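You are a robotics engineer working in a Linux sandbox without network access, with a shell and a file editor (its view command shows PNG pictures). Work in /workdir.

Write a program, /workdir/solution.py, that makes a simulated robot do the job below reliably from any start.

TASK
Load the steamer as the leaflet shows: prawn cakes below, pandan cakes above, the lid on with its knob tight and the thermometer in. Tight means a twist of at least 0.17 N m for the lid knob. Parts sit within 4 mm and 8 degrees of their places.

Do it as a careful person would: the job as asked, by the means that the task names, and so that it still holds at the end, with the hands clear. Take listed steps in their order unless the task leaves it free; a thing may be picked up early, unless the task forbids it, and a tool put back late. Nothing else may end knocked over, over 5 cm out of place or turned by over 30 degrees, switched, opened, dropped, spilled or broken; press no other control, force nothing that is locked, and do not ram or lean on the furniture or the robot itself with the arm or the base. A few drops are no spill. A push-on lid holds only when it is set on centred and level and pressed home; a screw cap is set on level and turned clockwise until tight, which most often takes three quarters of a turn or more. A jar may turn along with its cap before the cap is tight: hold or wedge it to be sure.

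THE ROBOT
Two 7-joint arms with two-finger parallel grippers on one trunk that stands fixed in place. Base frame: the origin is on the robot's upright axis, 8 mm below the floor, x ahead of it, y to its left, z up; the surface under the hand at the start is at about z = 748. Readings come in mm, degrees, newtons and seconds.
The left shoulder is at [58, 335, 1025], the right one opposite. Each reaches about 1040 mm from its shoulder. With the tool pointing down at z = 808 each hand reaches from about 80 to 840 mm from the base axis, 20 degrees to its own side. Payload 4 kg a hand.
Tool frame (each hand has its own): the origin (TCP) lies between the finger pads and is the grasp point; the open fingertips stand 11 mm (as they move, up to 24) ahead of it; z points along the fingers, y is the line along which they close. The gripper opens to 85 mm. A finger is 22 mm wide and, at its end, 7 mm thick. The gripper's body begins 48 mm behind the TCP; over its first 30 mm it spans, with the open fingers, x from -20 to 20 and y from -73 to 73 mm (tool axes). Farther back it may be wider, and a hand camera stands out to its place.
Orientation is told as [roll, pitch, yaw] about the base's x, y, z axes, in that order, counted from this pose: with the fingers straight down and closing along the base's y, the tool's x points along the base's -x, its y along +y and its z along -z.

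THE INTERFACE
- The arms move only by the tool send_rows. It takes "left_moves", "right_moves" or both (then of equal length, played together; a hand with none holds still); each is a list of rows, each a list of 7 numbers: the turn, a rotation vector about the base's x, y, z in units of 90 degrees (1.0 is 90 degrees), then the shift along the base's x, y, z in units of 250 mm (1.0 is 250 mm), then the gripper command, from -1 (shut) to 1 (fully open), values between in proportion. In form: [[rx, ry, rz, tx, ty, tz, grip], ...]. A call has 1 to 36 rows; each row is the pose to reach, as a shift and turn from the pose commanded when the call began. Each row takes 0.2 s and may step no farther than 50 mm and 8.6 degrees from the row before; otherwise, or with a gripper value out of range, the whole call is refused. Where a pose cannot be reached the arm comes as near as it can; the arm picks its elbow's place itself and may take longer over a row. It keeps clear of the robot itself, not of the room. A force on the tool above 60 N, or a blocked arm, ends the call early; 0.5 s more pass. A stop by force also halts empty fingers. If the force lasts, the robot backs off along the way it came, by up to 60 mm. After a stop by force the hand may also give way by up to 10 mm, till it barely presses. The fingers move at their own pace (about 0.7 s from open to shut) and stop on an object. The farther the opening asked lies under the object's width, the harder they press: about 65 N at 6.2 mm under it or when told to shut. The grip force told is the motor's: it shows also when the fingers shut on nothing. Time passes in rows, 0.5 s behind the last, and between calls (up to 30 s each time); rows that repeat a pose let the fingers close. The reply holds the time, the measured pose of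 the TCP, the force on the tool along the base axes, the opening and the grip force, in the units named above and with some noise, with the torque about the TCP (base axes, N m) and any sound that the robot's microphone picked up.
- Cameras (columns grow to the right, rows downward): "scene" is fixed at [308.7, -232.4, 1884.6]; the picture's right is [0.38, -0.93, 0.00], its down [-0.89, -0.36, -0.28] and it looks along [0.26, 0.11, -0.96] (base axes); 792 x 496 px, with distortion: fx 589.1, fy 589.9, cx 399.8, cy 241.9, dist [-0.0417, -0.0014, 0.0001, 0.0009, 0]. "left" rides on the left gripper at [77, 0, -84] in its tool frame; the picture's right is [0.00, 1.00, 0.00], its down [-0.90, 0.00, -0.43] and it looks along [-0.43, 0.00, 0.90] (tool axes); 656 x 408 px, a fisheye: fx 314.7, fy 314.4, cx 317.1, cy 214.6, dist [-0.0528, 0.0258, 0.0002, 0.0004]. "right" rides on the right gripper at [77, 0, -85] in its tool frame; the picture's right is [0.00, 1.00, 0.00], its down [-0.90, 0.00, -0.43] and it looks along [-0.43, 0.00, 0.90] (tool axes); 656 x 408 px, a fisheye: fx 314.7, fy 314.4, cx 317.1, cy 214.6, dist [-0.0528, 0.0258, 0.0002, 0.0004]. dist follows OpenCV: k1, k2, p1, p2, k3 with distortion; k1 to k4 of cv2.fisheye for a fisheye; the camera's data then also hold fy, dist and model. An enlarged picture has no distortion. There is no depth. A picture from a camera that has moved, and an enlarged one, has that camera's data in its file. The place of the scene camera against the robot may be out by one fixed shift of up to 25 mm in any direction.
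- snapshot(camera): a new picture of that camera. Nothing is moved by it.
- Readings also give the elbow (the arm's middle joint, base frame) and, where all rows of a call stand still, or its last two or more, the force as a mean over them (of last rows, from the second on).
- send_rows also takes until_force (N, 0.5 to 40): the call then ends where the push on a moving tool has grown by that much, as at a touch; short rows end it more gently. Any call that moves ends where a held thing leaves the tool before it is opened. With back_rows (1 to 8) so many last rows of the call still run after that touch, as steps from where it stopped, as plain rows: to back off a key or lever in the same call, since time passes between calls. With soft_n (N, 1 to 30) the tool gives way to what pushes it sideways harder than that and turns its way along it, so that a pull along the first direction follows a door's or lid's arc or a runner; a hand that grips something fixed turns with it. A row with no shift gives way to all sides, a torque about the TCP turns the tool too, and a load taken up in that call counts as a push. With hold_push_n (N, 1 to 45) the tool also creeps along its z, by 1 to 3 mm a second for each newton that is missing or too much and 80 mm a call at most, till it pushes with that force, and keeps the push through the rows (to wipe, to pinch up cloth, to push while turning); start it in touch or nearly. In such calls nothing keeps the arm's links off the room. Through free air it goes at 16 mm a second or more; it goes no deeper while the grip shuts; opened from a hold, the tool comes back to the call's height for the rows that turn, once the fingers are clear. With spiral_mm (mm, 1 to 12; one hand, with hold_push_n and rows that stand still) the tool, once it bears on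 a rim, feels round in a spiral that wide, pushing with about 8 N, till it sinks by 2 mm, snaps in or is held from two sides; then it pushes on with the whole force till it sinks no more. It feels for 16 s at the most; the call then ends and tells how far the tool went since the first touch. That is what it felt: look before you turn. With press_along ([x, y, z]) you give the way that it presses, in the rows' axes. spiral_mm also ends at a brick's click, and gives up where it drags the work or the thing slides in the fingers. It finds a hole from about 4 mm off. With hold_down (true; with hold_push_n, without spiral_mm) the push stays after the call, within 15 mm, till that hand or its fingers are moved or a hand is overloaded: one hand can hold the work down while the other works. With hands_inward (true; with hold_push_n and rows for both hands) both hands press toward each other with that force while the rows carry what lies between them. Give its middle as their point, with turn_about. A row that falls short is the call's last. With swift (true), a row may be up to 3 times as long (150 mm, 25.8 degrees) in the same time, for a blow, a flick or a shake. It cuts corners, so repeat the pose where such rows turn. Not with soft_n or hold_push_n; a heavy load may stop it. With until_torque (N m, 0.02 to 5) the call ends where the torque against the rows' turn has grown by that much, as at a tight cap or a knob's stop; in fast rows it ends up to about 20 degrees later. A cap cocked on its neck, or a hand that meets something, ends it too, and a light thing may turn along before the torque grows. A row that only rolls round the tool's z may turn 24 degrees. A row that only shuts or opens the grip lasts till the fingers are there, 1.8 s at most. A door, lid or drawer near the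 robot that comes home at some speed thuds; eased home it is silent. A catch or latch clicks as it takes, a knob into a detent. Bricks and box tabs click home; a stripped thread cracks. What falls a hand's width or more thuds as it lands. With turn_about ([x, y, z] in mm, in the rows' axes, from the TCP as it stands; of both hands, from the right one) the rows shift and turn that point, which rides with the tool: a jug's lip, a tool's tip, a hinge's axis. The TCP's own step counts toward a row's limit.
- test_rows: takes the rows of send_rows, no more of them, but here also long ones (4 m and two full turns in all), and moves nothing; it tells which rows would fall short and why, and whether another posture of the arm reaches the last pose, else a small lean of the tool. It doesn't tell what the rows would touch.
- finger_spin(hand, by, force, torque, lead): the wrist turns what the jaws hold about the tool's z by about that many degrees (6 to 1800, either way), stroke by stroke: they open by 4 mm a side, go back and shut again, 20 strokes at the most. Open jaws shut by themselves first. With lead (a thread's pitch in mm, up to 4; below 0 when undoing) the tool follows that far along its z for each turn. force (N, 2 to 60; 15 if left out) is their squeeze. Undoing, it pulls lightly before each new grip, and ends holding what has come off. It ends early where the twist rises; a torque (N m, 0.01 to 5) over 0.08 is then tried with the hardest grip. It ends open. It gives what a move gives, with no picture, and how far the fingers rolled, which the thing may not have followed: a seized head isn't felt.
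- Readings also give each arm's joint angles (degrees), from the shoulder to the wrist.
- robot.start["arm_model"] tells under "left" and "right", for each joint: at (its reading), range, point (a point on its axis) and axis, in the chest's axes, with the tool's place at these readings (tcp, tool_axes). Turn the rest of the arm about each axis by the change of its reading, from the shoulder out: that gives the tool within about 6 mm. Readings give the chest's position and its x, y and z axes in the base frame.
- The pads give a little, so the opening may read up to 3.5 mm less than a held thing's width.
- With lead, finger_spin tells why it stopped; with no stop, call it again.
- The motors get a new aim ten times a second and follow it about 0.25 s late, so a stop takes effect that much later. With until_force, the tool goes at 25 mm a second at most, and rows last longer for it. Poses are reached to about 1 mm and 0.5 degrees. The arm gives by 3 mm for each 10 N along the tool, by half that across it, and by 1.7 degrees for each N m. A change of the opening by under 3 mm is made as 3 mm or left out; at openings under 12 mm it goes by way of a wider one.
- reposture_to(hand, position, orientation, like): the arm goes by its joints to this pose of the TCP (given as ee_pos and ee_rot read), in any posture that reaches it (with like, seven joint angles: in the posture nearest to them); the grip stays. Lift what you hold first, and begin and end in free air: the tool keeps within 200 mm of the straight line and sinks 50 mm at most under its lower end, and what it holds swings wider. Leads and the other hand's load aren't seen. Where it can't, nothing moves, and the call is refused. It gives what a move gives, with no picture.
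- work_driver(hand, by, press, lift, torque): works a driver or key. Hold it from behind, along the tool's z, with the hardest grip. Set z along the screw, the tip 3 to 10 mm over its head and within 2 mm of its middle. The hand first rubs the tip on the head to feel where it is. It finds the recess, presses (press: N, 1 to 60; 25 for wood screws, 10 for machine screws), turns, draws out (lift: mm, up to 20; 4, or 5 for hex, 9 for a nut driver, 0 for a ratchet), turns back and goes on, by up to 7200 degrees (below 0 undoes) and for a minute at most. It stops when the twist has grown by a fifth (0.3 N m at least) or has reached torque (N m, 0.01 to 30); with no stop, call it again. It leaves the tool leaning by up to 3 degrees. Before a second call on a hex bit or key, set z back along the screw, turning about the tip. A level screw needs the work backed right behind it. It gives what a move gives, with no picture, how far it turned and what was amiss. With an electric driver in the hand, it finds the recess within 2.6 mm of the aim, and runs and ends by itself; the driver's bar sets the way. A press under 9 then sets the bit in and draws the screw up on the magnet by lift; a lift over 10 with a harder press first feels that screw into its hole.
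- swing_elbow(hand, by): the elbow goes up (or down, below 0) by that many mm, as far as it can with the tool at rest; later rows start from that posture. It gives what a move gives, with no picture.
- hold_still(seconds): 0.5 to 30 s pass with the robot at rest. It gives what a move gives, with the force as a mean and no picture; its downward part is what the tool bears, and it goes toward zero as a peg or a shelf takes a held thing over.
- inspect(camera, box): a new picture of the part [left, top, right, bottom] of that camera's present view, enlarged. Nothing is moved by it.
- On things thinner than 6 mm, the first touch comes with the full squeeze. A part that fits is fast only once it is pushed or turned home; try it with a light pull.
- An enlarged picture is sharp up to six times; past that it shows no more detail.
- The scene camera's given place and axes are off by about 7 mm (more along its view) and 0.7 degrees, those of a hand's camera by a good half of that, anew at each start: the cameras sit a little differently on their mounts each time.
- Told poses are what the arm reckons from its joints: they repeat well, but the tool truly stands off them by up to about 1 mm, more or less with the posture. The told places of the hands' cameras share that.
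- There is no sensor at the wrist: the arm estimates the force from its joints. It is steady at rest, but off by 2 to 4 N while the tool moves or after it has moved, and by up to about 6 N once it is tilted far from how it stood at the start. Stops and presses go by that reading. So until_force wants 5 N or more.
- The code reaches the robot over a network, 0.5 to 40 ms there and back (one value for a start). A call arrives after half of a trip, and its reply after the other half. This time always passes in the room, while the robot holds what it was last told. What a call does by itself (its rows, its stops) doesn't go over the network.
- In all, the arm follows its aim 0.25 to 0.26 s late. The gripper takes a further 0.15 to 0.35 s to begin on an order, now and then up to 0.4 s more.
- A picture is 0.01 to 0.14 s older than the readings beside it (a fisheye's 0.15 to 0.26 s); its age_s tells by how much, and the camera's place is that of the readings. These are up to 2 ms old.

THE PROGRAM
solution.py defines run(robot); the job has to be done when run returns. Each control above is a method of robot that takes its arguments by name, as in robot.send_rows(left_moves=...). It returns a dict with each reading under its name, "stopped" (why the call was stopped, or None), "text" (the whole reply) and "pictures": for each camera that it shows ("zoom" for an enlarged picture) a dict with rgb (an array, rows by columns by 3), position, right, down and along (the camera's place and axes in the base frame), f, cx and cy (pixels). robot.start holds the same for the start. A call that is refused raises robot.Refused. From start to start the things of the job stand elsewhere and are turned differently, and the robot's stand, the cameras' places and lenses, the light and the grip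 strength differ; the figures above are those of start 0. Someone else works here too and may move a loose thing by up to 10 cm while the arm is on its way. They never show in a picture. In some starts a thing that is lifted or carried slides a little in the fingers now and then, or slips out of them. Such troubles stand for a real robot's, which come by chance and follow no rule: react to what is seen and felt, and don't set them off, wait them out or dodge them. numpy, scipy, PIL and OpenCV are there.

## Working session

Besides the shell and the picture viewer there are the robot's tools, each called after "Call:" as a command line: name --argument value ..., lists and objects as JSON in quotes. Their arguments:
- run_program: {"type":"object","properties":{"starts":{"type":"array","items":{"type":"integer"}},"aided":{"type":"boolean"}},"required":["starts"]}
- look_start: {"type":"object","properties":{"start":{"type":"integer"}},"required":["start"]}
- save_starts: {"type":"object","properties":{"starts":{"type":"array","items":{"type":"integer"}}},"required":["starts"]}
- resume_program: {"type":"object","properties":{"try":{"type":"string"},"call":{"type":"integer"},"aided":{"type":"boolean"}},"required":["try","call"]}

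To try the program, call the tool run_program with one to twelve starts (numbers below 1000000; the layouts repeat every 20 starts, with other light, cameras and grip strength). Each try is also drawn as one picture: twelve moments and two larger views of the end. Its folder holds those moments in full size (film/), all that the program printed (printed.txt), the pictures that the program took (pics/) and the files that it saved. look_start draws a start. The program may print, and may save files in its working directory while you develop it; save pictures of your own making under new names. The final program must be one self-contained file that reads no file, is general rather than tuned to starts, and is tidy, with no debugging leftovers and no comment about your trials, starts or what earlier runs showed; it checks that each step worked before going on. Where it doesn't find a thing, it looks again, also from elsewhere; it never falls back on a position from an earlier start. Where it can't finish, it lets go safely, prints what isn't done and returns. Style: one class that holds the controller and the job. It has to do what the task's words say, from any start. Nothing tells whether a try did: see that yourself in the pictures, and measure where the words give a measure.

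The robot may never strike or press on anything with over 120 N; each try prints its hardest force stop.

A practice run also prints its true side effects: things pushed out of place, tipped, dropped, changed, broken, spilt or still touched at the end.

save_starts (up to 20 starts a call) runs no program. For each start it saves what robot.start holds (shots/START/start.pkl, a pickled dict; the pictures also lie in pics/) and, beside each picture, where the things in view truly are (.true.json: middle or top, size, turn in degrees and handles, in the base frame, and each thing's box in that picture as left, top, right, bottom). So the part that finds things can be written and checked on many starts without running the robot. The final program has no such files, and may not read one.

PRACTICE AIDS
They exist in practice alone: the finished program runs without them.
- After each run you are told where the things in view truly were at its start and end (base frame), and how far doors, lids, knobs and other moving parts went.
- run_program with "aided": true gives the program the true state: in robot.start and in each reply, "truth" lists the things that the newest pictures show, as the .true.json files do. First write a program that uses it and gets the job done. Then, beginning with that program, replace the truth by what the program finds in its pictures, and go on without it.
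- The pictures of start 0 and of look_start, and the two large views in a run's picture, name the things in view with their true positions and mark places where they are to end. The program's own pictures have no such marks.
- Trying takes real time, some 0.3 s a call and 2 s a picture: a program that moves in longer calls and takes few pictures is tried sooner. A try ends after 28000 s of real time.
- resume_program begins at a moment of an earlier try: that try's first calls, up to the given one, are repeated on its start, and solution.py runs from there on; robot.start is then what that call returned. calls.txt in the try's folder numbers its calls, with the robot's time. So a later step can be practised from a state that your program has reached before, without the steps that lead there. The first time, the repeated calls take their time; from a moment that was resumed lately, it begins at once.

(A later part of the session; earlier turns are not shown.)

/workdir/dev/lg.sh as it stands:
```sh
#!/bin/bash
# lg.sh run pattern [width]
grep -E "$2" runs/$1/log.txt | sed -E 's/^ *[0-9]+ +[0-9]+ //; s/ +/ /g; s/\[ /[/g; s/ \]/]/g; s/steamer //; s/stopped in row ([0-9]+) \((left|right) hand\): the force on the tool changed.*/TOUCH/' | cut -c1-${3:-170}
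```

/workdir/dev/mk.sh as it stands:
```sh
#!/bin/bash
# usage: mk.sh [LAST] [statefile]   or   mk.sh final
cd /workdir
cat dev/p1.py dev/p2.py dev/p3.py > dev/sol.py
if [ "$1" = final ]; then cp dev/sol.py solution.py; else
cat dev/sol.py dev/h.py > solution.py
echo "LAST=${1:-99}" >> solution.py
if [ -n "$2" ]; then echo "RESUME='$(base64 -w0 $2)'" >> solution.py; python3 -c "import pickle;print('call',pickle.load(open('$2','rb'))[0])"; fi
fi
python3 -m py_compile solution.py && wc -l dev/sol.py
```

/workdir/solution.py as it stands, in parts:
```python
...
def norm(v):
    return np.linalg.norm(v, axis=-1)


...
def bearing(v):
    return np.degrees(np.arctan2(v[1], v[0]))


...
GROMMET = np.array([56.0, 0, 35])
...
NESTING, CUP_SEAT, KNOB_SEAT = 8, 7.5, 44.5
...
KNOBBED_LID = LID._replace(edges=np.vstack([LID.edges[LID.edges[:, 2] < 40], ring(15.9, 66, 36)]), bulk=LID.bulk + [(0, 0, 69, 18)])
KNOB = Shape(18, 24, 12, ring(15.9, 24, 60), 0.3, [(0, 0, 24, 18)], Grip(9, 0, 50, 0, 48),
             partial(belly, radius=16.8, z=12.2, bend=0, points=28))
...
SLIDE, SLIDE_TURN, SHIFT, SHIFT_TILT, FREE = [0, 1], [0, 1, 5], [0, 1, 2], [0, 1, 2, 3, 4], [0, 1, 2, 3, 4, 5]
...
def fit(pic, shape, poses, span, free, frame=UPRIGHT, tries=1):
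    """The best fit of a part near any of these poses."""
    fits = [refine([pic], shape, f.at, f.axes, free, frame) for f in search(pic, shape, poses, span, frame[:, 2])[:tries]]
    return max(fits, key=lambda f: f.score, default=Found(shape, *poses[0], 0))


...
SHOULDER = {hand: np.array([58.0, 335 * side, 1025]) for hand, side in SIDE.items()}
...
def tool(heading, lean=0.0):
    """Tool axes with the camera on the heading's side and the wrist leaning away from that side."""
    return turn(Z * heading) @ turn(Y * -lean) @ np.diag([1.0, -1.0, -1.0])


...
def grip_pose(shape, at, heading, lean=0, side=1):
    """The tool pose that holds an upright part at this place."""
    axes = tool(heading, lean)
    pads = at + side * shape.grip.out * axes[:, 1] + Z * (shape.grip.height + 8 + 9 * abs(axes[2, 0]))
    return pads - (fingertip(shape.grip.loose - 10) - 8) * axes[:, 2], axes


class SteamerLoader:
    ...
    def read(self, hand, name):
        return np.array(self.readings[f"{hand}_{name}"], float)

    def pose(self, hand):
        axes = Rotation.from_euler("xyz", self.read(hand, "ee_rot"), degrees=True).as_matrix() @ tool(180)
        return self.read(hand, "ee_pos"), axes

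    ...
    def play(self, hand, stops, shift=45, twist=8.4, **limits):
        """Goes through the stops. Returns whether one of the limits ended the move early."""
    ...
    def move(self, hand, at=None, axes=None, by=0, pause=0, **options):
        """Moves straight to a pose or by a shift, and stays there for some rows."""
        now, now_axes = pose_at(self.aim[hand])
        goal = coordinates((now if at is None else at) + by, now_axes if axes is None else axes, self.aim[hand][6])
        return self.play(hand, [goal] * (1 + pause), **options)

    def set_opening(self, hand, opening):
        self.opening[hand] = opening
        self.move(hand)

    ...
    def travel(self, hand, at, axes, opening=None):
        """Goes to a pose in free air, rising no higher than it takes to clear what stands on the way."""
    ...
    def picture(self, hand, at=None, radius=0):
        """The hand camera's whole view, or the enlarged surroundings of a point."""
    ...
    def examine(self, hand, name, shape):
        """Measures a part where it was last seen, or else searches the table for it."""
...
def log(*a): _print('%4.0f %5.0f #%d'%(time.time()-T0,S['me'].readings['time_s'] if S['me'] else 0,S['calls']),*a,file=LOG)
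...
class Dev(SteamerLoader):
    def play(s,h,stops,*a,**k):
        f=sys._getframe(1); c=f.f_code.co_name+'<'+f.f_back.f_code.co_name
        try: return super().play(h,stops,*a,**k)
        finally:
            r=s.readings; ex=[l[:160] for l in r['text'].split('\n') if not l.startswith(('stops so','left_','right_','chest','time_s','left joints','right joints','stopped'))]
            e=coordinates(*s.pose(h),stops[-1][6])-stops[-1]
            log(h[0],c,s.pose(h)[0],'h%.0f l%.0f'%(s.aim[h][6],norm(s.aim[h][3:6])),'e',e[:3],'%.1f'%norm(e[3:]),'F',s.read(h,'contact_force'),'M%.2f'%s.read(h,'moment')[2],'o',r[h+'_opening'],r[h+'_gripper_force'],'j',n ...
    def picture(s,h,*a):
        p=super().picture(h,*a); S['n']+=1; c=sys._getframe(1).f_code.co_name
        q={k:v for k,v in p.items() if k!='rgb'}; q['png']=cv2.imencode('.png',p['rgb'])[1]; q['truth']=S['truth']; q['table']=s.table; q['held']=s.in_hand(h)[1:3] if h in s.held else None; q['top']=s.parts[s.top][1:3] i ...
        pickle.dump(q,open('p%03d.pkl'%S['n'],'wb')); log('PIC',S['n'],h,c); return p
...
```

```bash
cd /workdir; for s in 0 3 4 14; do echo == $s; grep "STEP 9\|END" runs/021_start$s/log.txt; sed -n '/STEP 9/,$p' runs/021_start$s/log.txt | awk '/stroke6/{f=1} f||/TRUTH/' > runs/tmp/log.txt;  dev/lg.sh tmp "TRUTH|roll<" 170 | sed -E 's/ j \[.*\]//; s/^#[0-9]+ //; s/r roll<tighten \[[^]]*\]//; s/TRUTH //; s/, [0-9]+\]/]/g; s/ l0 e//; s/ o [0-9. ]+//; s/(pot|tier|lid|knob) //g; s/,//g' | tr '\n' '~' | sed -E 's/~(soft|hard|back)/ \1/g' | tr '~' '\n'; done
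```

```text
== 0
 184   218 #127 STEP 9 tighten
 409   344 #231 END cpu 25.554741787
start [639 -21] -94 | [639 -21] -93 | [638 -21] -94 | [639 -22] -94 | [639 -22] 52
stroke0 [639 -21] -94 | [639 -21] -93 | [638 -21] -94 | [639 -21] -95 | [639 -21] -148
stroke3 [640 -21] -94 | [639 -21] -93 | [638 -21] -96 | [638 -21] -85 | [638 -21] -27
stroke6 [640 -21] -94 | [639 -21] -93 | [638 -21] -96 | [639 -22] -87 | [639 -22] 93
 h-10 [0.7 -0.2 0.9] 0.3 F [0.2 0.6 -0.6] M0.04
 h-40 [0.3 -0.3 4.3] 0.5 F [0.4 0.1 5.9] M0.02 soft [640 -21] -94 | [639 -21] -93 | [638 -21] -96 | [639 -22] -87 | [639 -22] 63
 h-50 [0.2 -0.3 4.3] 0.7 F [-0.9 -1. 6.6] M0.08 soft [640 -21] -94 | [639 -21] -93 | [638 -21] -96 | [639 -22] -87 | [639 -22] 53
 h-60 [0.3 -0.3 4.2] 0.8 F [-0.9 0.9 6.] M0.11 soft [640 -21] -94 | [639 -21] -93 | [638 -21] -96 | [639 -22] -87 | [639 -22] 43
 h-66 [1.1 0.8 12.1] 1.0 F [-1.2 0. 14.7] M0.58
 h-72 [1.2 1. 12.] 1.0 F [-1.2 -0.4 16.] M0.27 hard12 [640 -21] -94 | [639 -21] -93 | [639 -21] -96 | [640 -20] -97 | [640 -20] 33
 h-78 [1. 1.7 19.6] 1.5 F [-0.1 0.2 22.3] M0.31
 h-84 [1.2 1.2 19.3] 1.7 F [-1.5 -0.1 23.9] M0.38 hard20 [640 -21] -94 | [639 -21] -94 | [639 -21] -97 | [640 -20] -106 | [640 -20] 24
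 h-90 [2.5 1.9 25.8] 2.2 F [0. 0.1 30.2] M0.66
 h-96 [2.9 1.9 25.4] 2.1 F [-0.7 -0.2 28.] M0.54 hard27 [640 -20] -94 | [641 -20] -96 | [641 -20] -99 | [642 -19] -115 | [642 -19] 15
unloaded [640 -20] -94 | [641 -20] -96 | [641 -20] -99 | [639 -21] -117 | [639 -21] 13
 h-66 [-0.2 -0.2 0.] 0.6 F [-0.9 0. 1.7] M0.01 back [640 -20] -94 | [641 -20] -96 | [639 -21] -98 | [639 -22] -94 | [639 -22] 43
open [640 -20] -94 | [641 -20] -96 | [639 -21] -98 | [638 -22] -94 | [638 -22] 43
== 3
 207   251 #137 STEP 9 tighten
 427   367 #242 END cpu 25.659529395
start [469 -3] -87 | [468 -2] -88 | [468 -3] -89 | [469 -4] -89 | [469 -4] 46
stroke0 [469 -3] -87 | [470 -4] -89 | [470 -4] -90 | [471 -6] -90 | [471 -6] -154
stroke3 [469 -3] -87 | [470 -4] -90 | [470 -4] -91 | [470 -6] -93 | [470 -6] -33
stroke6 [469 -3] -87 | [471 -4] -90 | [471 -5] -92 | [470 -6] -95 | [470 -6] 87
 h-10 [-0.2 -0.3 -0.7] 0.5 F [0.8 -0.9 -1.9] M0.18
 h-40 [0.1 -0.6 3.] 0.5 F [-0.8 -1.3 8.2] M0.24 soft [469 -3] -87 | [471 -4] -90 | [471 -5] -92 | [470 -6] -95 | [470 -6] 57
 h-50 [0.4 -0.5 2.8] 0.5 F [-1.4 -0.9 6.8] M0.28 soft [469 -3] -87 | [471 -4] -91 | [471 -4] -92 | [471 -5] -95 | [471 -5] 47
 h-60 [0.2 -0.3 2.8] 0.5 F [1.1 0.4 6.7] M0.25 soft [469 -3] -87 | [470 -4] -94 | [471 -4] -95 | [470 -5] -99 | [470 -5] 37
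 h-66 [2. 0.5 10.9] 0.8 F [-1.5 -0.9 19.6] M0.47
 h-72 [2.6 -0. 10.9] 0.9 F [-1.2 -1.1 18.9] M0.18 hard12 [471 -3] -89 | [473 -4] -104 | [473 -4] -106 | [473 -5] -110 | [473 -5] 26
 h-78 [3.3 1.1 18.2] 1.5 F [-1.5 -1.7 31.5] M0.45
 h-84 [3.6 1.3 17.4] 1.4 F [1.2 0.3 29.5] M0.56 hard20 [472 -3] -91 | [474 -3] -110 | [474 -3] -112 | [474 -4] -116 | [474 -4] 20
 h-90 [4.1 1.4 23.4] 1.6 F [-0.7 1. 41.1] M0.49
 h-96 [4.4 1.3 22.7] 1.6 F [-1.6 -1.8 40.7] M0.53 hard27 [473 -2] -97 | [475 -2] -117 | [475 -3] -119 | [475 -4] -123 | [475 -4] 13
unloaded [473 -2] -97 | [472 -4] -118 | [472 -4] -120 | [471 -5] -124 | [471 -5] 12
 h-66 [0.4 -0.6 0.2] 1.0 F [1.3 1.1 2.1] M0.13 back [473 -2] -97 | [472 -2] -98 | [471 -4] -98 | [471 -6] -96 | [471 -6] 42
open [473 -2] -97 | [472 -2] -98 | [471 -4] -98 | [470 -6] -96 | [470 -6] 41
== 4
 257   298 #185 STEP 9 tighten
 484   420 #289 END cpu 32.246375448
start [565 -29] -85 | [565 -28] -83 | [567 -28] -84 | [565 -29] -83 | [565 -29] 27
stroke0 [565 -29] -85 | [565 -28] -83 | [566 -27] -85 | [566 -28] -85 | [566 -28] -173
stroke3 [565 -29] -85 | [566 -29] -85 | [566 -28] -90 | [566 -29] -83 | [566 -29] -53
stroke6 [566 -29] -85 | [566 -28] -83 | [567 -27] -85 | [566 -28] -104 | [566 -28] 68
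 h-10 [0.7 0.4 -0.3] 0.2 F [-1. 1.2 -0.5] M-0.01
 h-40 [0.6 0.5 3.8] 0.2 F [-0.5 -1.3 6.] M0.08 soft [566 -29] -85 | [566 -28] -83 | [567 -27] -85 | [566 -28] -104 | [566 -28] 38
 h-50 [0.6 0.5 3.8] 0.2 F [-0.4 0.2 5.6] M0.01 soft [566 -29] -85 | [566 -28] -83 | [567 -27] -85 | [566 -28] -105 | [566 -28] 28
 h-60 [0.9 0.7 3.8] 0.1 F [-2.6 -1.7 5.5] M0.12 soft [566 -29] -85 | [566 -28] -83 | [567 -27] -86 | [567 -28] -108 | [567 -28] 18
 h-66 [1.6 0.6 11.7] 0.2 F [-2.5 1.7 17.9] M0.22
 h-72 [2. 0.9 11.8] 0.3 F [-2.9 -1.1 17.9] M0.21 hard12 [566 -29] -85 | [566 -28] -83 | [567 -28] -88 | [568 -27] -111 | [568 -27] 6
 h-78 [2.7 1. 19.8] 0.5 F [-3.2 -4.3 29.8] M0.05
 h-84 [2.3 1.4 19.8] 0.8 F [-2.3 -3.2 28.5] M0.36 hard20 [566 -29] -85 | [566 -28] -83 | [567 -27] -92 | [568 -27] -116 | [568 -27] -6
 h-90 [3.4 1.5 26.7] 1.3 F [-2.7 -3.2 41.3] M0.23
 h-96 [3.5 1.3 26.7] 1.2 F [-3.4 -0.9 38.7] M0.40 hard27 [566 -29] -85 | [567 -28] -83 | [568 -27] -104 | [569 -26] -128 | [569 -26] -17
unloaded [566 -29] -85 | [567 -28] -83 | [566 -27] -105 | [566 -28] -129 | [566 -28] -18 | [566 -28
 h-66 [0.2 0.2 0.1] 0.1 F [-2.7 -0.5 1.] M-0.07 back [566 -29] -85 | [567 -28] -83 | [565 -27] -100 | [566 -28] -99 | [566 -28] 12
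open [566 -29] -85 | [567 -28] -83 | [565 -27] -100 | [566 -28] -99 | [566 -28] 12
== 14
 192   232 #130 STEP 9 tighten
 415   356 #234 END cpu 25.437208508
start [575 102] -84 | [576 102] 61 | [575 102] -83 | [574 103] -83 | [574 103] -177
stroke0 [575 102] -84 | [576 102] 61 | [575 103] -85 | [574 103] -85 | [574 103] -17
stroke3 [575 102] -84 | [576 102] 61 | [575 102] -89 | [574 103] -92 | [574 103] 103
stroke6 [575 102] -84 | [576 102] 61 | [575 102] -92 | [574 103] -97 | [574 103] -137
 h-10 [-0.7 0.4 0.2] 0.2 F [-0.2 0.5 -1.] M-0.14
 h-40 [-0.5 0.3 4.] 0.3 F [0.3 -0.2 4.1] M0.05 soft [575 102] -84 | [576 102] 61 | [575 103] -92 | [574 104] -97 | [574 104] -167
 h-50 [-0.3 0.5 4.] 0.5 F [0.3 -0.4 4.7] M-0.10 soft [575 102] -84 | [576 102] 61 | [575 103] -98 | [574 104] -103 | [574 104] -177
 h-60 [-0.2 -0.3 4.1] 0.2 F [0.1 0.7 4.1] M0.13 soft [575 102] -84 | [576 102] 61 | [575 103] -107 | [575 103] -113 | [575 103] 173
 h-66 [-0.1 0.1 12.1] 0.3 F [0.5 0.1 14.5] M-0.13
 h-72 [-0. -0. 12.1] 0.6 F [1.4 0.4 13.5] M0.03 hard12 [575 102] -84 | [576 102] 61 | [575 103] -111 | [575 104] -116 | [575 104] 162
 h-78 [0.4 0.7 19.6] 0.8 F [0.4 -0.5 24.5] M0.14
 h-84 [0.4 0.7 19.6] 0.9 F [0. -1.9 23.4] M0.13 hard20 [575 102] -84 | [576 102] 61 | [575 104] -111 | [575 104] -117 | [575 104] 150
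 h-90 [1.9 1.9 26.5] 2.0 F [1.1 -0.9 30.8] M0.24
 h-96 [2.2 2.5 26.3] 1.9 F [-0.9 -1.8 31.4] M0.32 hard27 [575 102] -84 | [576 103] 61 | [576 105] -121 | [577 106] -127 | [577 106] 139
unloaded [575 102] -84 | [576 103] 61 | [574 103] -122 | [575 104] -128 | [575 104] 138
 h-66 [-0.3 0.7 1.] 0.8 F [0.9 0.4 1.7] M-0.04 back [575 102] -84 | [576 103] 61 | [574 103] -122 | [574 104] -98 | [575 104] 168
open [575 102] -84 | [576 103] 61 | [574 103] -122 | [573 103] -98 | [573 103] 168
```

```bash
cd /workdir && cat > dev/x1.py <<'E'

def tr(s,h,tag):
    s.robot.snapshot(camera='scene'); T=S['truth']; s.picture(h); T={(t['name'],round(t['centre'][2]/9)):t for t in T+S['truth']}.values()
    log('TRUTH',tag,' | '.join('%s %d'%([int(v) for v in t['centre'][:2]],t['yaw']) for t in sorted(T,key=lambda t:t['centre'][2]) if t['name'] in('steamer pot','steamer tier','steamer lid','lid knob')))
def tighten(s):
    lidr=s.examine('right','lid',KNOBBED_LID)
    h='left'; lid=s.examine(h,'lid',KNOBBED_LID); ahead=bearing(lid.at-SHOULDER[h]); knob=lid.at+Z*KNOB_SEAT
    def roll(a,z,tw=23.5):
        g=s.aim[h].copy(); g[6]=a; g[2]+=z; s.play(h,[g],twist=tw)
    p,ax=grip_pose(KNOB,knob,ahead-90); s.travel(h,p+Z*18,ax,48); s.move(h,p,until_force=10); seen=[]
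    for a in(-90,90):
        roll(ahead+a,0); seen.append(fit(s.picture(h,knob+Z*20,40),KNOB,[(knob,UPRIGHT)],6,SLIDE).at)
    knob=np.mean(seen,0); log('KNOB',seen)
    def at(t): return grip_pose(KNOB,knob-Z*min(t/360,4),0)[0]
    tr(s,h,'start')
    ax=tool(bearing(lidr.axes[:,0]),-55); g=lidr.at+lidr.axes@GROMMET-Z*8-ax@[11,0,23.3]
    s.travel('right',g+Z*22,ax,24); s.move('right',g,shift=4,until_force=8); s.set_opening('right',18); s.picture('right'); s.picture('right',lidr.at+lidr.axes@GROMMET,40)
    def dev(tag): log('DEV',tag,*[v for k in('right','left') for v in((s.pose(k)[0]-s.aim[k][:3])[:2],s.read(k,'contact_force')[0],s.read(k,'moment')[2])])
    for k in range(7):
        roll(ahead+100,0)
        s.set_opening(h,0); s.move(h,at(200*k)-Z*(4 if k==0 else 1),shift=4); roll(ahead-100,0); dev(k); s.set_opening(h,44); s.move(h,at(200*k+200))
        if k in(0,3,6): tr(s,h,'stroke%d'%k)
    a=ahead+30; roll(a,0); s.set_opening(h,0); dev('base'); base=s.pose('right')[0]
    for k in range(16):
        a-=5; roll(a,0,2.5); dev(1405+5*k)
        if k>3: tr(s,h,'')
        if norm(s.pose('right')[0]-base)>5: break
    s.set_opening(h,48); s.set_opening('right',26); s.move(h,by=Z*18); s.move('right',by=Z*30); tr(s,h,'open'); return True
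Dev.tighten=tighten; Dev.fill=lambda s,f: True
E
dev/mk.sh 10; cat dev/x1.py >> solution.py
```

```text
1171 dev/sol.py
```

Call:
run_program --starts '[0,3,4,14]' --aided true

```text
start 0: the program ran to its end; ended at 391 s after 259 calls; force stops 0; side effects: none; picture: runs/022_start0/film.png
truly, at the start (base frame, mm): steamer pot middle [639.0, -21.0, 786.0], turned -94.0 degrees; steamer tier middle [719.0, 184.0, 771.0], turned -94.0 degrees; prawn rice cake middle [496.0, 289.0, 761.0], turned -134.0 degrees; prawn rice cake middle [708.0, 337.0, 761.0], turned -176.0 degrees; prawn rice cake middle [522.0, 420.0, 761.0], turned -156.0 degrees; prawn rice cake middle [577.0, 265.0, 761.0], turned -107.0 degrees; prawn rice cake middle [611.0, 401.0, 761.0], turned 155.0 degrees; steamer tier middle [696.0, -263.0, 771.0], turned -105.0 degrees; pandan rice cake middle [461.0, 48.0, 761.0], turned 47.0 degrees; pandan rice cake middle [538.0, 166.0, 761.0], turned -63.0 degrees; pandan rice cake middle [459.0, 141.0, 761.0], turned 2.0 degrees; pandan rice cake middle [453.0, -232.0, 761.0], turned -107.0 degrees; pandan rice cake middle [536.0, -274.0, 761.0], turned 101.0 degrees; steamer lid middle [522.0, -504.0, 774.0], turned 101.0 degrees; thermometer middle [791.0, -480.0, 769.0], turned -79.0 degrees; lid knob middle [748.0, -431.0, 760.0], turned 15.0 degrees
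truly, at the end (base frame, mm): steamer pot middle [643.0, -23.0, 786.0], turned -93.0 degrees; steamer tier middle [645.0, -23.0, 839.0], turned -93.0 degrees; prawn rice cake middle [496.0, 289.0, 761.0], turned -134.0 degrees; prawn rice cake middle [708.0, 337.0, 761.0], turned -176.0 degrees; prawn rice cake middle [522.0, 420.0, 761.0], turned -156.0 degrees; prawn rice cake middle [577.0, 265.0, 761.0], turned -107.0 degrees; prawn rice cake middle [611.0, 401.0, 761.0], turned 155.0 degrees; steamer tier middle [646.0, -23.0, 877.0], turned -91.0 degrees; pandan rice cake middle [461.0, 48.0, 761.0], turned 47.0 degrees; pandan rice cake middle [538.0, 166.0, 761.0], turned -63.0 degrees; pandan rice cake middle [459.0, 141.0, 761.0], turned 2.0 degrees; pandan rice cake middle [453.0, -232.0, 761.0], turned -107.0 degrees; pandan rice cake middle [536.0, -274.0, 761.0], turned 101.0 degrees; steamer lid middle [647.0, -23.0, 918.0], turned -103.0 degrees; thermometer middle [791.0, -480.0, 769.0], turned -79.0 degrees; lid knob middle [647.0, -23.0, 944.0], turned 91.0 degrees
The steamer is loaded.

start 3: the program ran to its end; ended at 458 s after 295 calls; force stops 0; side effects: none; picture: runs/022_start3/film.png
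truly, at the start (base frame, mm): steamer pot middle [469.0, -3.0, 775.0], turned -87.0 degrees; steamer tier middle [538.0, 226.0, 760.0], turned -90.0 degrees; prawn rice cake middle [514.0, 403.0, 750.0], turned 6.0 degrees; prawn rice cake middle [380.0, 198.0, 750.0], turned 169.0 degrees; prawn rice cake middle [376.0, 477.0, 750.0], turned -29.0 degrees; prawn rice cake middle [341.0, 374.0, 750.0], turned 132.0 degrees; prawn rice cake middle [589.0, 377.0, 750.0], turned 4.0 degrees; steamer tier middle [538.0, -240.0, 760.0], turned -92.0 degrees; pandan rice cake middle [432.0, 383.0, 750.0], turned 56.0 degrees; pandan rice cake middle [291.0, 151.0, 750.0], turned 0.0 degrees; pandan rice cake middle [357.0, 279.0, 750.0], turned -161.0 degrees; pandan rice cake middle [336.0, -176.0, 750.0], turned 165.0 degrees; pandan rice cake middle [389.0, -251.0, 750.0], turned 0.0 degrees; steamer lid middle [380.0, -391.0, 763.0], turned -92.0 degrees; thermometer middle [365.0, -572.0, 758.0], turned 39.0 degrees; lid knob middle [713.0, -335.0, 749.0], turned -74.0 degrees
truly, at the end (base frame, mm): steamer pot middle [470.0, -4.0, 775.0], turned -87.0 degrees; steamer tier middle [472.0, -5.0, 828.0], turned -89.0 degrees; prawn rice cake middle [514.0, 403.0, 750.0], turned 6.0 degrees; prawn rice cake middle [380.0, 198.0, 750.0], turned 169.0 degrees; prawn rice cake middle [376.0, 477.0, 750.0], turned -29.0 degrees; prawn rice cake middle [341.0, 374.0, 750.0], turned 132.0 degrees; prawn rice cake middle [589.0, 377.0, 750.0], turned 4.0 degrees; steamer tier middle [474.0, -6.0, 866.0], turned -90.0 degrees; pandan rice cake middle [432.0, 383.0, 750.0], turned 56.0 degrees; pandan rice cake middle [291.0, 151.0, 750.0], turned 0.0 degrees; pandan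 rice cake middle [357.0, 279.0, 750.0], turned -161.0 degrees; pandan rice cake middle [336.0, -176.0, 750.0], turned 165.0 degrees; pandan rice cake middle [389.0, -251.0, 750.0], turned 0.0 degrees; steamer lid middle [475.0, -6.0, 907.0], turned -97.0 degrees; thermometer middle [365.0, -572.0, 758.0], turned 39.0 degrees; lid knob middle [475.0, -6.0, 933.0], turned -49.0 degrees
Setback: the upper tier does not go into its place
The steamer is loaded.

start 4: the program ran to its end; ended at 399 s after 270 calls; force stops 0; side effects: none; picture: runs/022_start4/film.png
truly, at the start (base frame, mm): steamer pot middle [565.0, -29.0, 774.0], turned -85.0 degrees; steamer tier middle [619.0, 203.0, 759.0], turned -89.0 degrees; prawn rice cake middle [545.0, 348.0, 749.0], turned 143.0 degrees; prawn rice cake middle [389.0, 277.0, 749.0], turned 83.0 degrees; prawn rice cake middle [431.0, 384.0, 749.0], turned 76.0 degrees; prawn rice cake middle [462.0, 304.0, 749.0], turned -83.0 degrees; prawn rice cake middle [662.0, 376.0, 749.0], turned 111.0 degrees; steamer tier middle [626.0, -254.0, 759.0], turned -87.0 degrees; pandan rice cake middle [392.0, 143.0, 749.0], turned -56.0 degrees; pandan rice cake middle [379.0, 11.0, 749.0], turned 103.0 degrees; pandan rice cake middle [460.0, 223.0, 749.0], turned -88.0 degrees; pandan rice cake middle [384.0, -138.0, 749.0], turned 106.0 degrees; pandan rice cake middle [405.0, -233.0, 749.0], turned -103.0 degrees; steamer lid middle [485.0, -501.0, 762.0], turned 176.0 degrees; thermometer middle [496.0, -205.0, 757.0], turned -65.0 degrees; lid knob middle [643.0, -396.0, 748.0], turned -69.0 degrees
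truly, at the end (base frame, mm): steamer pot middle [570.0, -30.0, 774.0], turned -86.0 degrees; steamer tier middle [572.0, -30.0, 827.0], turned -86.0 degrees; prawn rice cake middle [545.0, 348.0, 749.0], turned 143.0 degrees; prawn rice cake middle [389.0, 277.0, 749.0], turned 83.0 degrees; prawn rice cake middle [431.0, 384.0, 749.0], turned 76.0 degrees; prawn rice cake middle [462.0, 304.0, 749.0], turned -83.0 degrees; steamer tier middle [574.0, -31.0, 865.0], turned -87.0 degrees; pandan rice cake middle [392.0, 143.0, 749.0], turned -56.0 degrees; pandan rice cake middle [379.0, 11.0, 749.0], turned 103.0 degrees; pandan rice cake middle [460.0, 223.0, 749.0], turned -88.0 degrees; pandan rice cake middle [384.0, -138.0, 749.0], turned 106.0 degrees; pandan rice cake middle [405.0, -233.0, 749.0], turned -103.0 degrees; steamer lid middle [575.0, -31.0, 906.0], turned -93.0 degrees; thermometer middle [496.0, -205.0, 757.0], turned -65.0 degrees; lid knob middle [575.0, -31.0, 932.0], turned 19.0 degrees; thermometer rest middle [644.0, -465.0, 758.0], turned -89.0 degrees
The steamer is loaded.

start 14: the program ran to its end; ended at 371 s after 249 calls; force stops 0; side effects: none; picture: runs/022_start14/film.png
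truly, at the start (base frame, mm): steamer pot middle [575.0, 102.0, 769.0], turned -84.0 degrees; steamer tier middle [619.0, 325.0, 754.0], turned 92.0 degrees; prawn rice cake middle [368.0, 564.0, 744.0], turned 77.0 degrees; prawn rice cake middle [373.0, 384.0, 744.0], turned -93.0 degrees; prawn rice cake middle [587.0, 483.0, 744.0], turned 110.0 degrees; prawn rice cake middle [455.0, 404.0, 744.0], turned -68.0 degrees; prawn rice cake middle [474.0, 524.0, 744.0], turned -81.0 degrees; steamer tier middle [645.0, -107.0, 754.0], turned -85.0 degrees; pandan rice cake middle [448.0, 257.0, 744.0], turned -81.0 degrees; pandan rice cake middle [358.0, 175.0, 744.0], turned 127.0 degrees; pandan rice cake middle [471.0, 332.0, 744.0], turned -85.0 degrees; pandan rice cake middle [453.0, -81.0, 744.0], turned -87.0 degrees; pandan rice cake middle [421.0, -175.0, 744.0], turned -4.0 degrees; steamer lid middle [506.0, -341.0, 757.0], turned 12.0 degrees; thermometer middle [503.0, -186.0, 741.0], turned 153.0 degrees; lid knob middle [801.0, -309.0, 743.0], turned 111.0 degrees
truly, at the end (base frame, mm): steamer pot middle [578.0, 103.0, 769.0], turned -84.0 degrees; steamer tier middle [580.0, 103.0, 822.0], turned 61.0 degrees; prawn rice cake middle [368.0, 564.0, 744.0], turned 77.0 degrees; prawn rice cake middle [373.0, 384.0, 744.0], turned -93.0 degrees; prawn rice cake middle [587.0, 483.0, 744.0], turned 110.0 degrees; prawn rice cake middle [455.0, 404.0, 744.0], turned -68.0 degrees; prawn rice cake middle [474.0, 524.0, 744.0], turned -81.0 degrees; steamer tier middle [582.0, 103.0, 860.0], turned -83.0 degrees; pandan rice cake middle [448.0, 257.0, 744.0], turned -81.0 degrees; pandan rice cake middle [358.0, 175.0, 744.0], turned 127.0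 degrees; pandan rice cake middle [471.0, 332.0, 744.0], turned -85.0 degrees; pandan rice cake middle [453.0, -81.0, 744.0], turned -87.0 degrees; pandan rice cake middle [421.0, -175.0, 744.0], turned -4.0 degrees; steamer lid middle [583.0, 103.0, 901.0], turned -90.0 degrees; thermometer middle [503.0, -186.0, 741.0], turned 153.0 degrees; lid knob middle [583.0, 103.0, 927.0], turned -161.0 degrees
The steamer is loaded.
```

```bash
cd /workdir; for s in 0 3 4 14; do echo == $s; grep "STEP 9\|END" runs/022_start$s/log.txt; sed -n '/STEP 9/,$p' runs/022_start$s/log.txt > runs/tmp/log.txt;  dev/lg.sh tmp "TRUTH|DEV|KNOB|r move<tighten" 170 | grep -v "DEV [1245] \|DEV 14[01]5"| sed -E 's/^#[0-9]+ //; s/array//g; s/,//g' | tr '\n' '~' | sed -E 's/~TRUTH/ /g' | tr '~' '\n' | head -24; done
```

```text
== 0
 226   243 #144 STEP 9 tighten
 510   391 #259 END cpu 28.497044371
KNOB [([638.6 -22.1 936.6]) ([639.9 -20.1 936.6])]  start [639 -21] -94 | [638 -21] -94 | [640 -21] -94 | [640 -20] -95 | [640 -20] 99
r move<tighten [634.4 -89. 941.1] h-95 l55 e [0.2 -0.1 -0.4] 0.8 F [0.3 0.3 -0.2] M-0.09 o 24.4 0.1 j [-7 48 -11 80 -55 62 -62] 
DEV 0 [0.1 -0.1] 0.6 0.02 [-0.4 -0.5] 0.3 -0.13  stroke0 [639 -21] -94 | [638 -21] -94 | [640 -21] -94 | [639 -21] -95 | [639 -21] -101
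DEV 3 [0.4 0.1] 0.3 -0.07 [-0.6 -0.2] -1.4 0.02  stroke3 [639 -21] -94 | [639 -21] -94 | [640 -22] -94 | [639 -20] -95 | [639 -20] 20
DEV 6 [0.4 0.1] 0.2 -0.14 [-0. -0.6] -0.1 -0.07  stroke6 [639 -21] -94 | [639 -21] -94 | [639 -22] -94 | [639 -22] -95 | [639 -22] 139
DEV base [0.4 0.1] 0.3 -0.13 [-0.6 -1.] -1.0 -0.02
DEV 1410 [0.4 0.1] 0.2 -0.13 [-0.6 -1.] -0.9 0.04
DEV 1420 [0.4 0.1] 0.3 -0.11 [-0.6 -1.] -0.8 0.11
DEV 1425 [0.4 0.1] 0.2 -0.13 [-0.6 -1.] -0.8 0.15  [639 -21] -94 | [639 -21] -94 | [639 -22] -94 | [639 -22] -95 | [639 -22] 114
DEV 1430 [0.1 0.2] -0.4 -0.12 [-0.5 -1.2] -0.6 0.16  [639 -21] -94 | [639 -21] -94 | [639 -22] -94 | [639 -22] -96 | [639 -22] 109
DEV 1435 [0.1 0.3] -1.1 -0.12 [-0.2 -1.2] -0.8 0.21  [639 -21] -94 | [639 -21] -94 | [639 -22] -94 | [639 -22] -96 | [639 -22] 104
DEV 1440 [0.1 0.3] -1.3 -0.1 [-0. -1.1] 0.3 0.15  [639 -21] -94 | [639 -21] -94 | [639 -22] -94 | [640 -22] -96 | [640 -22] 99
DEV 1445 [-1.3 1.4] -4.1 -0.01 [1.2 -0.6] 2.2 0.3  [639 -21] -94 | [639 -21] -94 | [639 -22] -94 | [641 -21] -99 | [641 -21] 95
DEV 1450 [-3.3 2.8] -7.6 0.05 [2.9 -0.9] 6.9 0.52  [643 -23] -93 | [646 -23] -93 | [644 -21] -92 | [643 -21] -103 | [642 -21] 91
DEV 1455 [-6. 4.6] -10.5 -0.08 [3.9 -0.3] 9.5 0.7  [643 -23] -93 | [645 -23] -93 | [644 -21] -92 | [643 -21] -108 | [643 -21] 86
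r move<tighten [633.8 -89.1 970.9] h-95 l55 e [-0.4 -0.2 -0.6] 0.4 F [-0.8 1.4 0.6] M-0.04 o 26.4 0.1 j [-7 45 -10 79 -55 64 -66]   open [643 -23] -93 | [645 -23] -93 | [646 -23] -91 | [647 -23] -103 | [647 -23] 91
== 3
 290   318 #179 STEP 9 tighten
 567   458 #295 END cpu 31.615110547
KNOB [([466.4 -6.7 926.1]) ([467.5 -4.2 926.1])]  start [469 -3] -87 | [469 -5] -87 | [469 -4] -87 | [467 -5] -87 | [467 -5] -39
r move<tighten [470.1 -74.2 930.2] h-87 l55 e [-0.6 -0. -0.8] 0.4 F [0.1 -1.3 1.7] M-0.10 o 24.4 0.0 j [-16 38 -23 110 -57 51 -47] 
DEV 0 [-0.7 -0.] 0.1 -0.07 [0.3 -0.2] -1.1 0.22  stroke0 [469 -3] -87 | [469 -5] -87 | [469 -5] -87 | [468 -5] -88 | [468 -5] 121
DEV 3 [-0.5 -0.1] 0.1 -0.09 [0.4 0.7] -1.0 0.14  stroke3 [469 -3] -87 | [468 -5] -88 | [466 -5] -89 | [467 -5] -89 | [467 -5] -120
DEV 6 [-0.4 -0.] 0.7 0.08 [0.4 0.2] 0.2 0.21  stroke6 [469 -3] -87 | [469 -5] -89 | [467 -5] -89 | [467 -5] -89 | [467 -5] 0
DEV base [-0.7 -0.1] 1.1 0.06 [0.7 0.1] -0.8 0.22
DEV 1410 [-0.7 -0.1] 1.0 0.03 [0.4 -0.2] -1.8 0.16
DEV 1420 [-0.7 -0.1] 0.9 0.05 [0.5 -0.2] -2.4 0.11
DEV 1425 [-0.9 -0.] 0.3 0.06 [0.9 -0.3] -0.7 0.38  [469 -3] -87 | [469 -5] -89 | [467 -5] -89 | [468 -5] -90 | [468 -5] -25
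DEV 1430 [-1.4 0.3] -0.9 0.03 [0.9 -0.1] -0.1 0.25  [469 -3] -87 | [469 -5] -89 | [467 -5] -89 | [468 -5] -90 | [468 -5] -30
DEV 1435 [-1.3 0.3] -1.4 0.04 [1.1 -0.1] 1.5 0.36  [469 -3] -87 | [469 -5] -89 | [467 -5] -89 | [468 -5] -91 | [468 -5] -35
DEV 1440 [-1.3 0.3] -1.4 0.06 [1. -0.1] 1.9 0.37  [469 -3] -87 | [469 -5] -89 | [467 -5] -89 | [468 -5] -91 | [468 -5] -40
DEV 1445 [-2.2 0.6] -3.0 0.08 [1.8 0.2] 1.8 0.58  [469 -3] -87 | [469 -5] -89 | [467 -5] -89 | [469 -5] -93 | [469 -5] -45
DEV 1450 [-4.3 2.1] -5.4 0.16 [3.9 0.5] 5.2 0.61  [469 -3] -87 | [470 -5] -89 | [470 -5] -90 | [471 -5] -97 | [471 -5] -49
DEV 1455 [-5.4 2.7] -7.0 0.24 [4.8 0.6] 7.4 0.66  [469 -3] -87 | [470 -4] -89 | [471 -5] -91 | [472 -5] -100 | [472 -5] -52
r move<tighten [470. -74.6 960.4] h-87 l55 e [-0.7 -0.4 -0.6] 0.4 F [0.2 -0.9 0.] M-0.26 o 26.4 0.1 j [-16 34 -23 108 -56 55 -51]   open [470 -4] -87 | [472 -5] -89 | [474 -6] -90 | [475 -6] -97 | [475 -6] -49
== 4
 240   261 #155 STEP 9 tighten
 524   399 #270 END cpu 29.578420373
KNOB [([565.1 -32.5 925.2]) ([567.2 -29.4 925.2])]  start [565 -29] -85 | [565 -29] -83 | [565 -29] -86 | [566 -31] -85 | [566 -31] 27
r move<tighten [573.7 -99.6 929.7] h-84 l55 e [0.4 0. -0.4] 0.5 F [1.4 -1.3 2.4] M0.20 o 23.5 0.0 j [-6 46 -6 85 -54 70 -53] 
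DEV 0 [0.3 -0.2] 0.1 0.07 [0.9 -1.] 0.4 0.05  stroke0 [565 -29] -85 | [565 -29] -83 | [566 -30] -86 | [567 -31] -86 | [567 -31] -173
DEV 3 [0.2 -0.1] -0.7 0.1 [0.7 0.] 0.9 0.06  stroke3 [565 -29] -85 | [567 -30] -83 | [568 -30] -83 | [567 -31] -85 | [567 -31] -53
DEV 6 [0.4 -0.1] 0.1 0.1 [0.7 0.1] -1.3 0.18  stroke6 [565 -29] -85 | [567 -30] -83 | [567 -30] -87 | [568 -30] -85 | [568 -30] 67
DEV base [0.4 -0.1] 0.0 0.09 [0.5 -0.3] -0.2 0.13
DEV 1410 [0.4 -0.1] -0.2 0.09 [0.4 -0.3] -1.8 0.16
DEV 1420 [0.2 0.] -0.8 0.09 [0.8 -0.2] -0.8 0.15
DEV 1425 [0. -0.1] -2.2 0.05 [1.5 0.6] -0.6 0.28  [565 -29] -85 | [567 -30] -83 | [567 -31] -86 | [568 -31] -87 | [568 -31] 42
DEV 1430 [0.1 -0.2] -2.6 0.05 [1.3 0.6] 2.3 0.27  [565 -29] -85 | [567 -30] -83 | [567 -31] -86 | [568 -31] -87 | [568 -31] 37
DEV 1435 [-0.4 -0.2] -3.1 0.08 [1.3 0.4] 1.2 0.23  [565 -29] -85 | [567 -30] -83 | [567 -31] -86 | [568 -31] -87 | [568 -31] 32
DEV 1440 [-0.6 0.2] -2.1 0.13 [1.4 0.8] 1.1 0.25  [565 -29] -85 | [567 -30] -83 | [567 -31] -86 | [568 -31] -87 | [568 -31] 27
DEV 1445 [-1.3 0.4] -5.1 0.03 [2.1 0.7] 4.4 0.38  [565 -29] -85 | [567 -30] -83 | [567 -31] -86 | [569 -30] -89 | [569 -30] 22
DEV 1450 [-4. 1.8] -8.6 0.09 [3.1 1.4] 4.5 0.61  [565 -29] -85 | [567 -29] -84 | [569 -30] -88 | [570 -30] -93 | [570 -30] 18
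DEV 1455 [-6.2 3.2] -11.7 0.03 [5.4 1.7] 9.4 0.87  [567 -29] -86 | [570 -29] -86 | [571 -29] -89 | [572 -30] -98 | [572 -30] 13
r move<tighten [573.5 -99.7 960.2] h-84 l55 e [0.2 -0.1 0.1] 0.6 F [-0.2 -0.9 1.6] M0.01 o 25.7 0.0 j [-6 44 -6 84 -54 72 -56]   open [570 -30] -86 | [572 -30] -86 | [574 -31] -87 | [575 -31] -93 | [575 -31] 19
== 14
 207   233 #130 STEP 9 tighten
 475   371 #249 END cpu 27.061077616
KNOB [([574.9 103.4 920.]) ([577.1 105.5 920.])]  start [575 102] -84 | [576 102] 62 | [575 103] -83 | [576 105] -83 | [576 105] -153
r move<tighten [584.8 37.3 924.6] h-82 l55 e [-0.2 0.2 -0.3] 0.4 F [3.2 -0.6 -1.6] M0.24 o 24.3 0.0 j [23 51 20 78 -75 77 -55] 
DEV 0 [-0.3 0.1] 2.6 0.23 [-0.4 -0.4] -0.6 0.12  stroke0 [575 102] -84 | [576 102] 62 | [575 102] -83 | [576 104] -83 | [576 104] 8
DEV 3 [0. 0.1] 2.3 0.17 [-0. -0.6] -0.9 0.07  stroke3 [575 102] -84 | [576 102] 62 | [575 104] -83 | [576 104] -83 | [576 104] 129
DEV 6 [-0.2 0.1] 3.9 0.35 [-0.4 -0.6] -1.0 0.07  stroke6 [575 102] -84 | [576 102] 62 | [575 104] -82 | [577 105] -84 | [577 105] -110
DEV base [-0.1 0.1] 4.8 0.35 [-0.2 -0.5] -1.1 -0.05
DEV 1410 [-0.2 0.1] 3.7 0.37 [0.4 -0.1] 0.2 0.2
DEV 1420 [-0.5 0.2] 3.7 0.46 [-0.6 -0.6] 0.6 0.02
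DEV 1425 [-0.5 0.1] 3.0 0.43 [0.4 -0.2] 0.6 0.12  [575 102] -84 | [576 102] 62 | [576 103] -83 | [577 104] -85 | [577 104] -135
DEV 1430 [-0.7 -0.] 2.3 0.47 [0.5 -0.4] 0.7 0.14  [575 102] -84 | [576 102] 62 | [576 103] -83 | [577 104] -86 | [577 104] -139
DEV 1435 [-1.1 0.2] 1.8 0.55 [0.2 -0.1] 2.1 0.09  [575 102] -84 | [576 102] 62 | [576 103] -83 | [577 104] -86 | [577 104] -144
DEV 1440 [-1.5 0.5] 1.0 0.56 [1.1 -0.1] 2.6 0.22  [575 102] -84 | [576 102] 62 | [577 103] -84 | [578 104] -87 | [578 104] -149
DEV 1445 [-1.5 0.5] 0.9 0.54 [1.4 -0.1] 3.7 0.11  [575 102] -84 | [576 102] 62 | [577 104] -84 | [578 104] -88 | [578 104] -154
DEV 1450 [-2. 0.7] -0.5 0.39 [1.5 0.] 4.6 0.31  [575 102] -84 | [576 102] 62 | [577 104] -84 | [579 104] -89 | [578 104] -159
DEV 1455 [-4.7 1.7] -7.0 0.36 [2.8 0.5] 7.6 0.47  [575 102] -84 | [577 103] 61 | [579 104] -84 | [580 105] -93 | [580 104] -164
DEV 1460 [-7.3 2.9] -10.7 0.35 [3.6 0.6] 8.5 0.83  [576 102] -84 | [578 103] 61 | [580 104] -85 | [581 105] -97 | [581 104] -168
r move<tighten [585. 37.1 954.7] h-82 l55 e [0. -0. -0.2] 0.5 F [1.3 0.5 -0.7] M-0.16 o 26.2 0.0 j [23 48 21 77 -73 79 -59]   open [578 103] -84 | [580 103] 61 | [582 103] -83 | [583 103] -90 | [583 103] -161
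```

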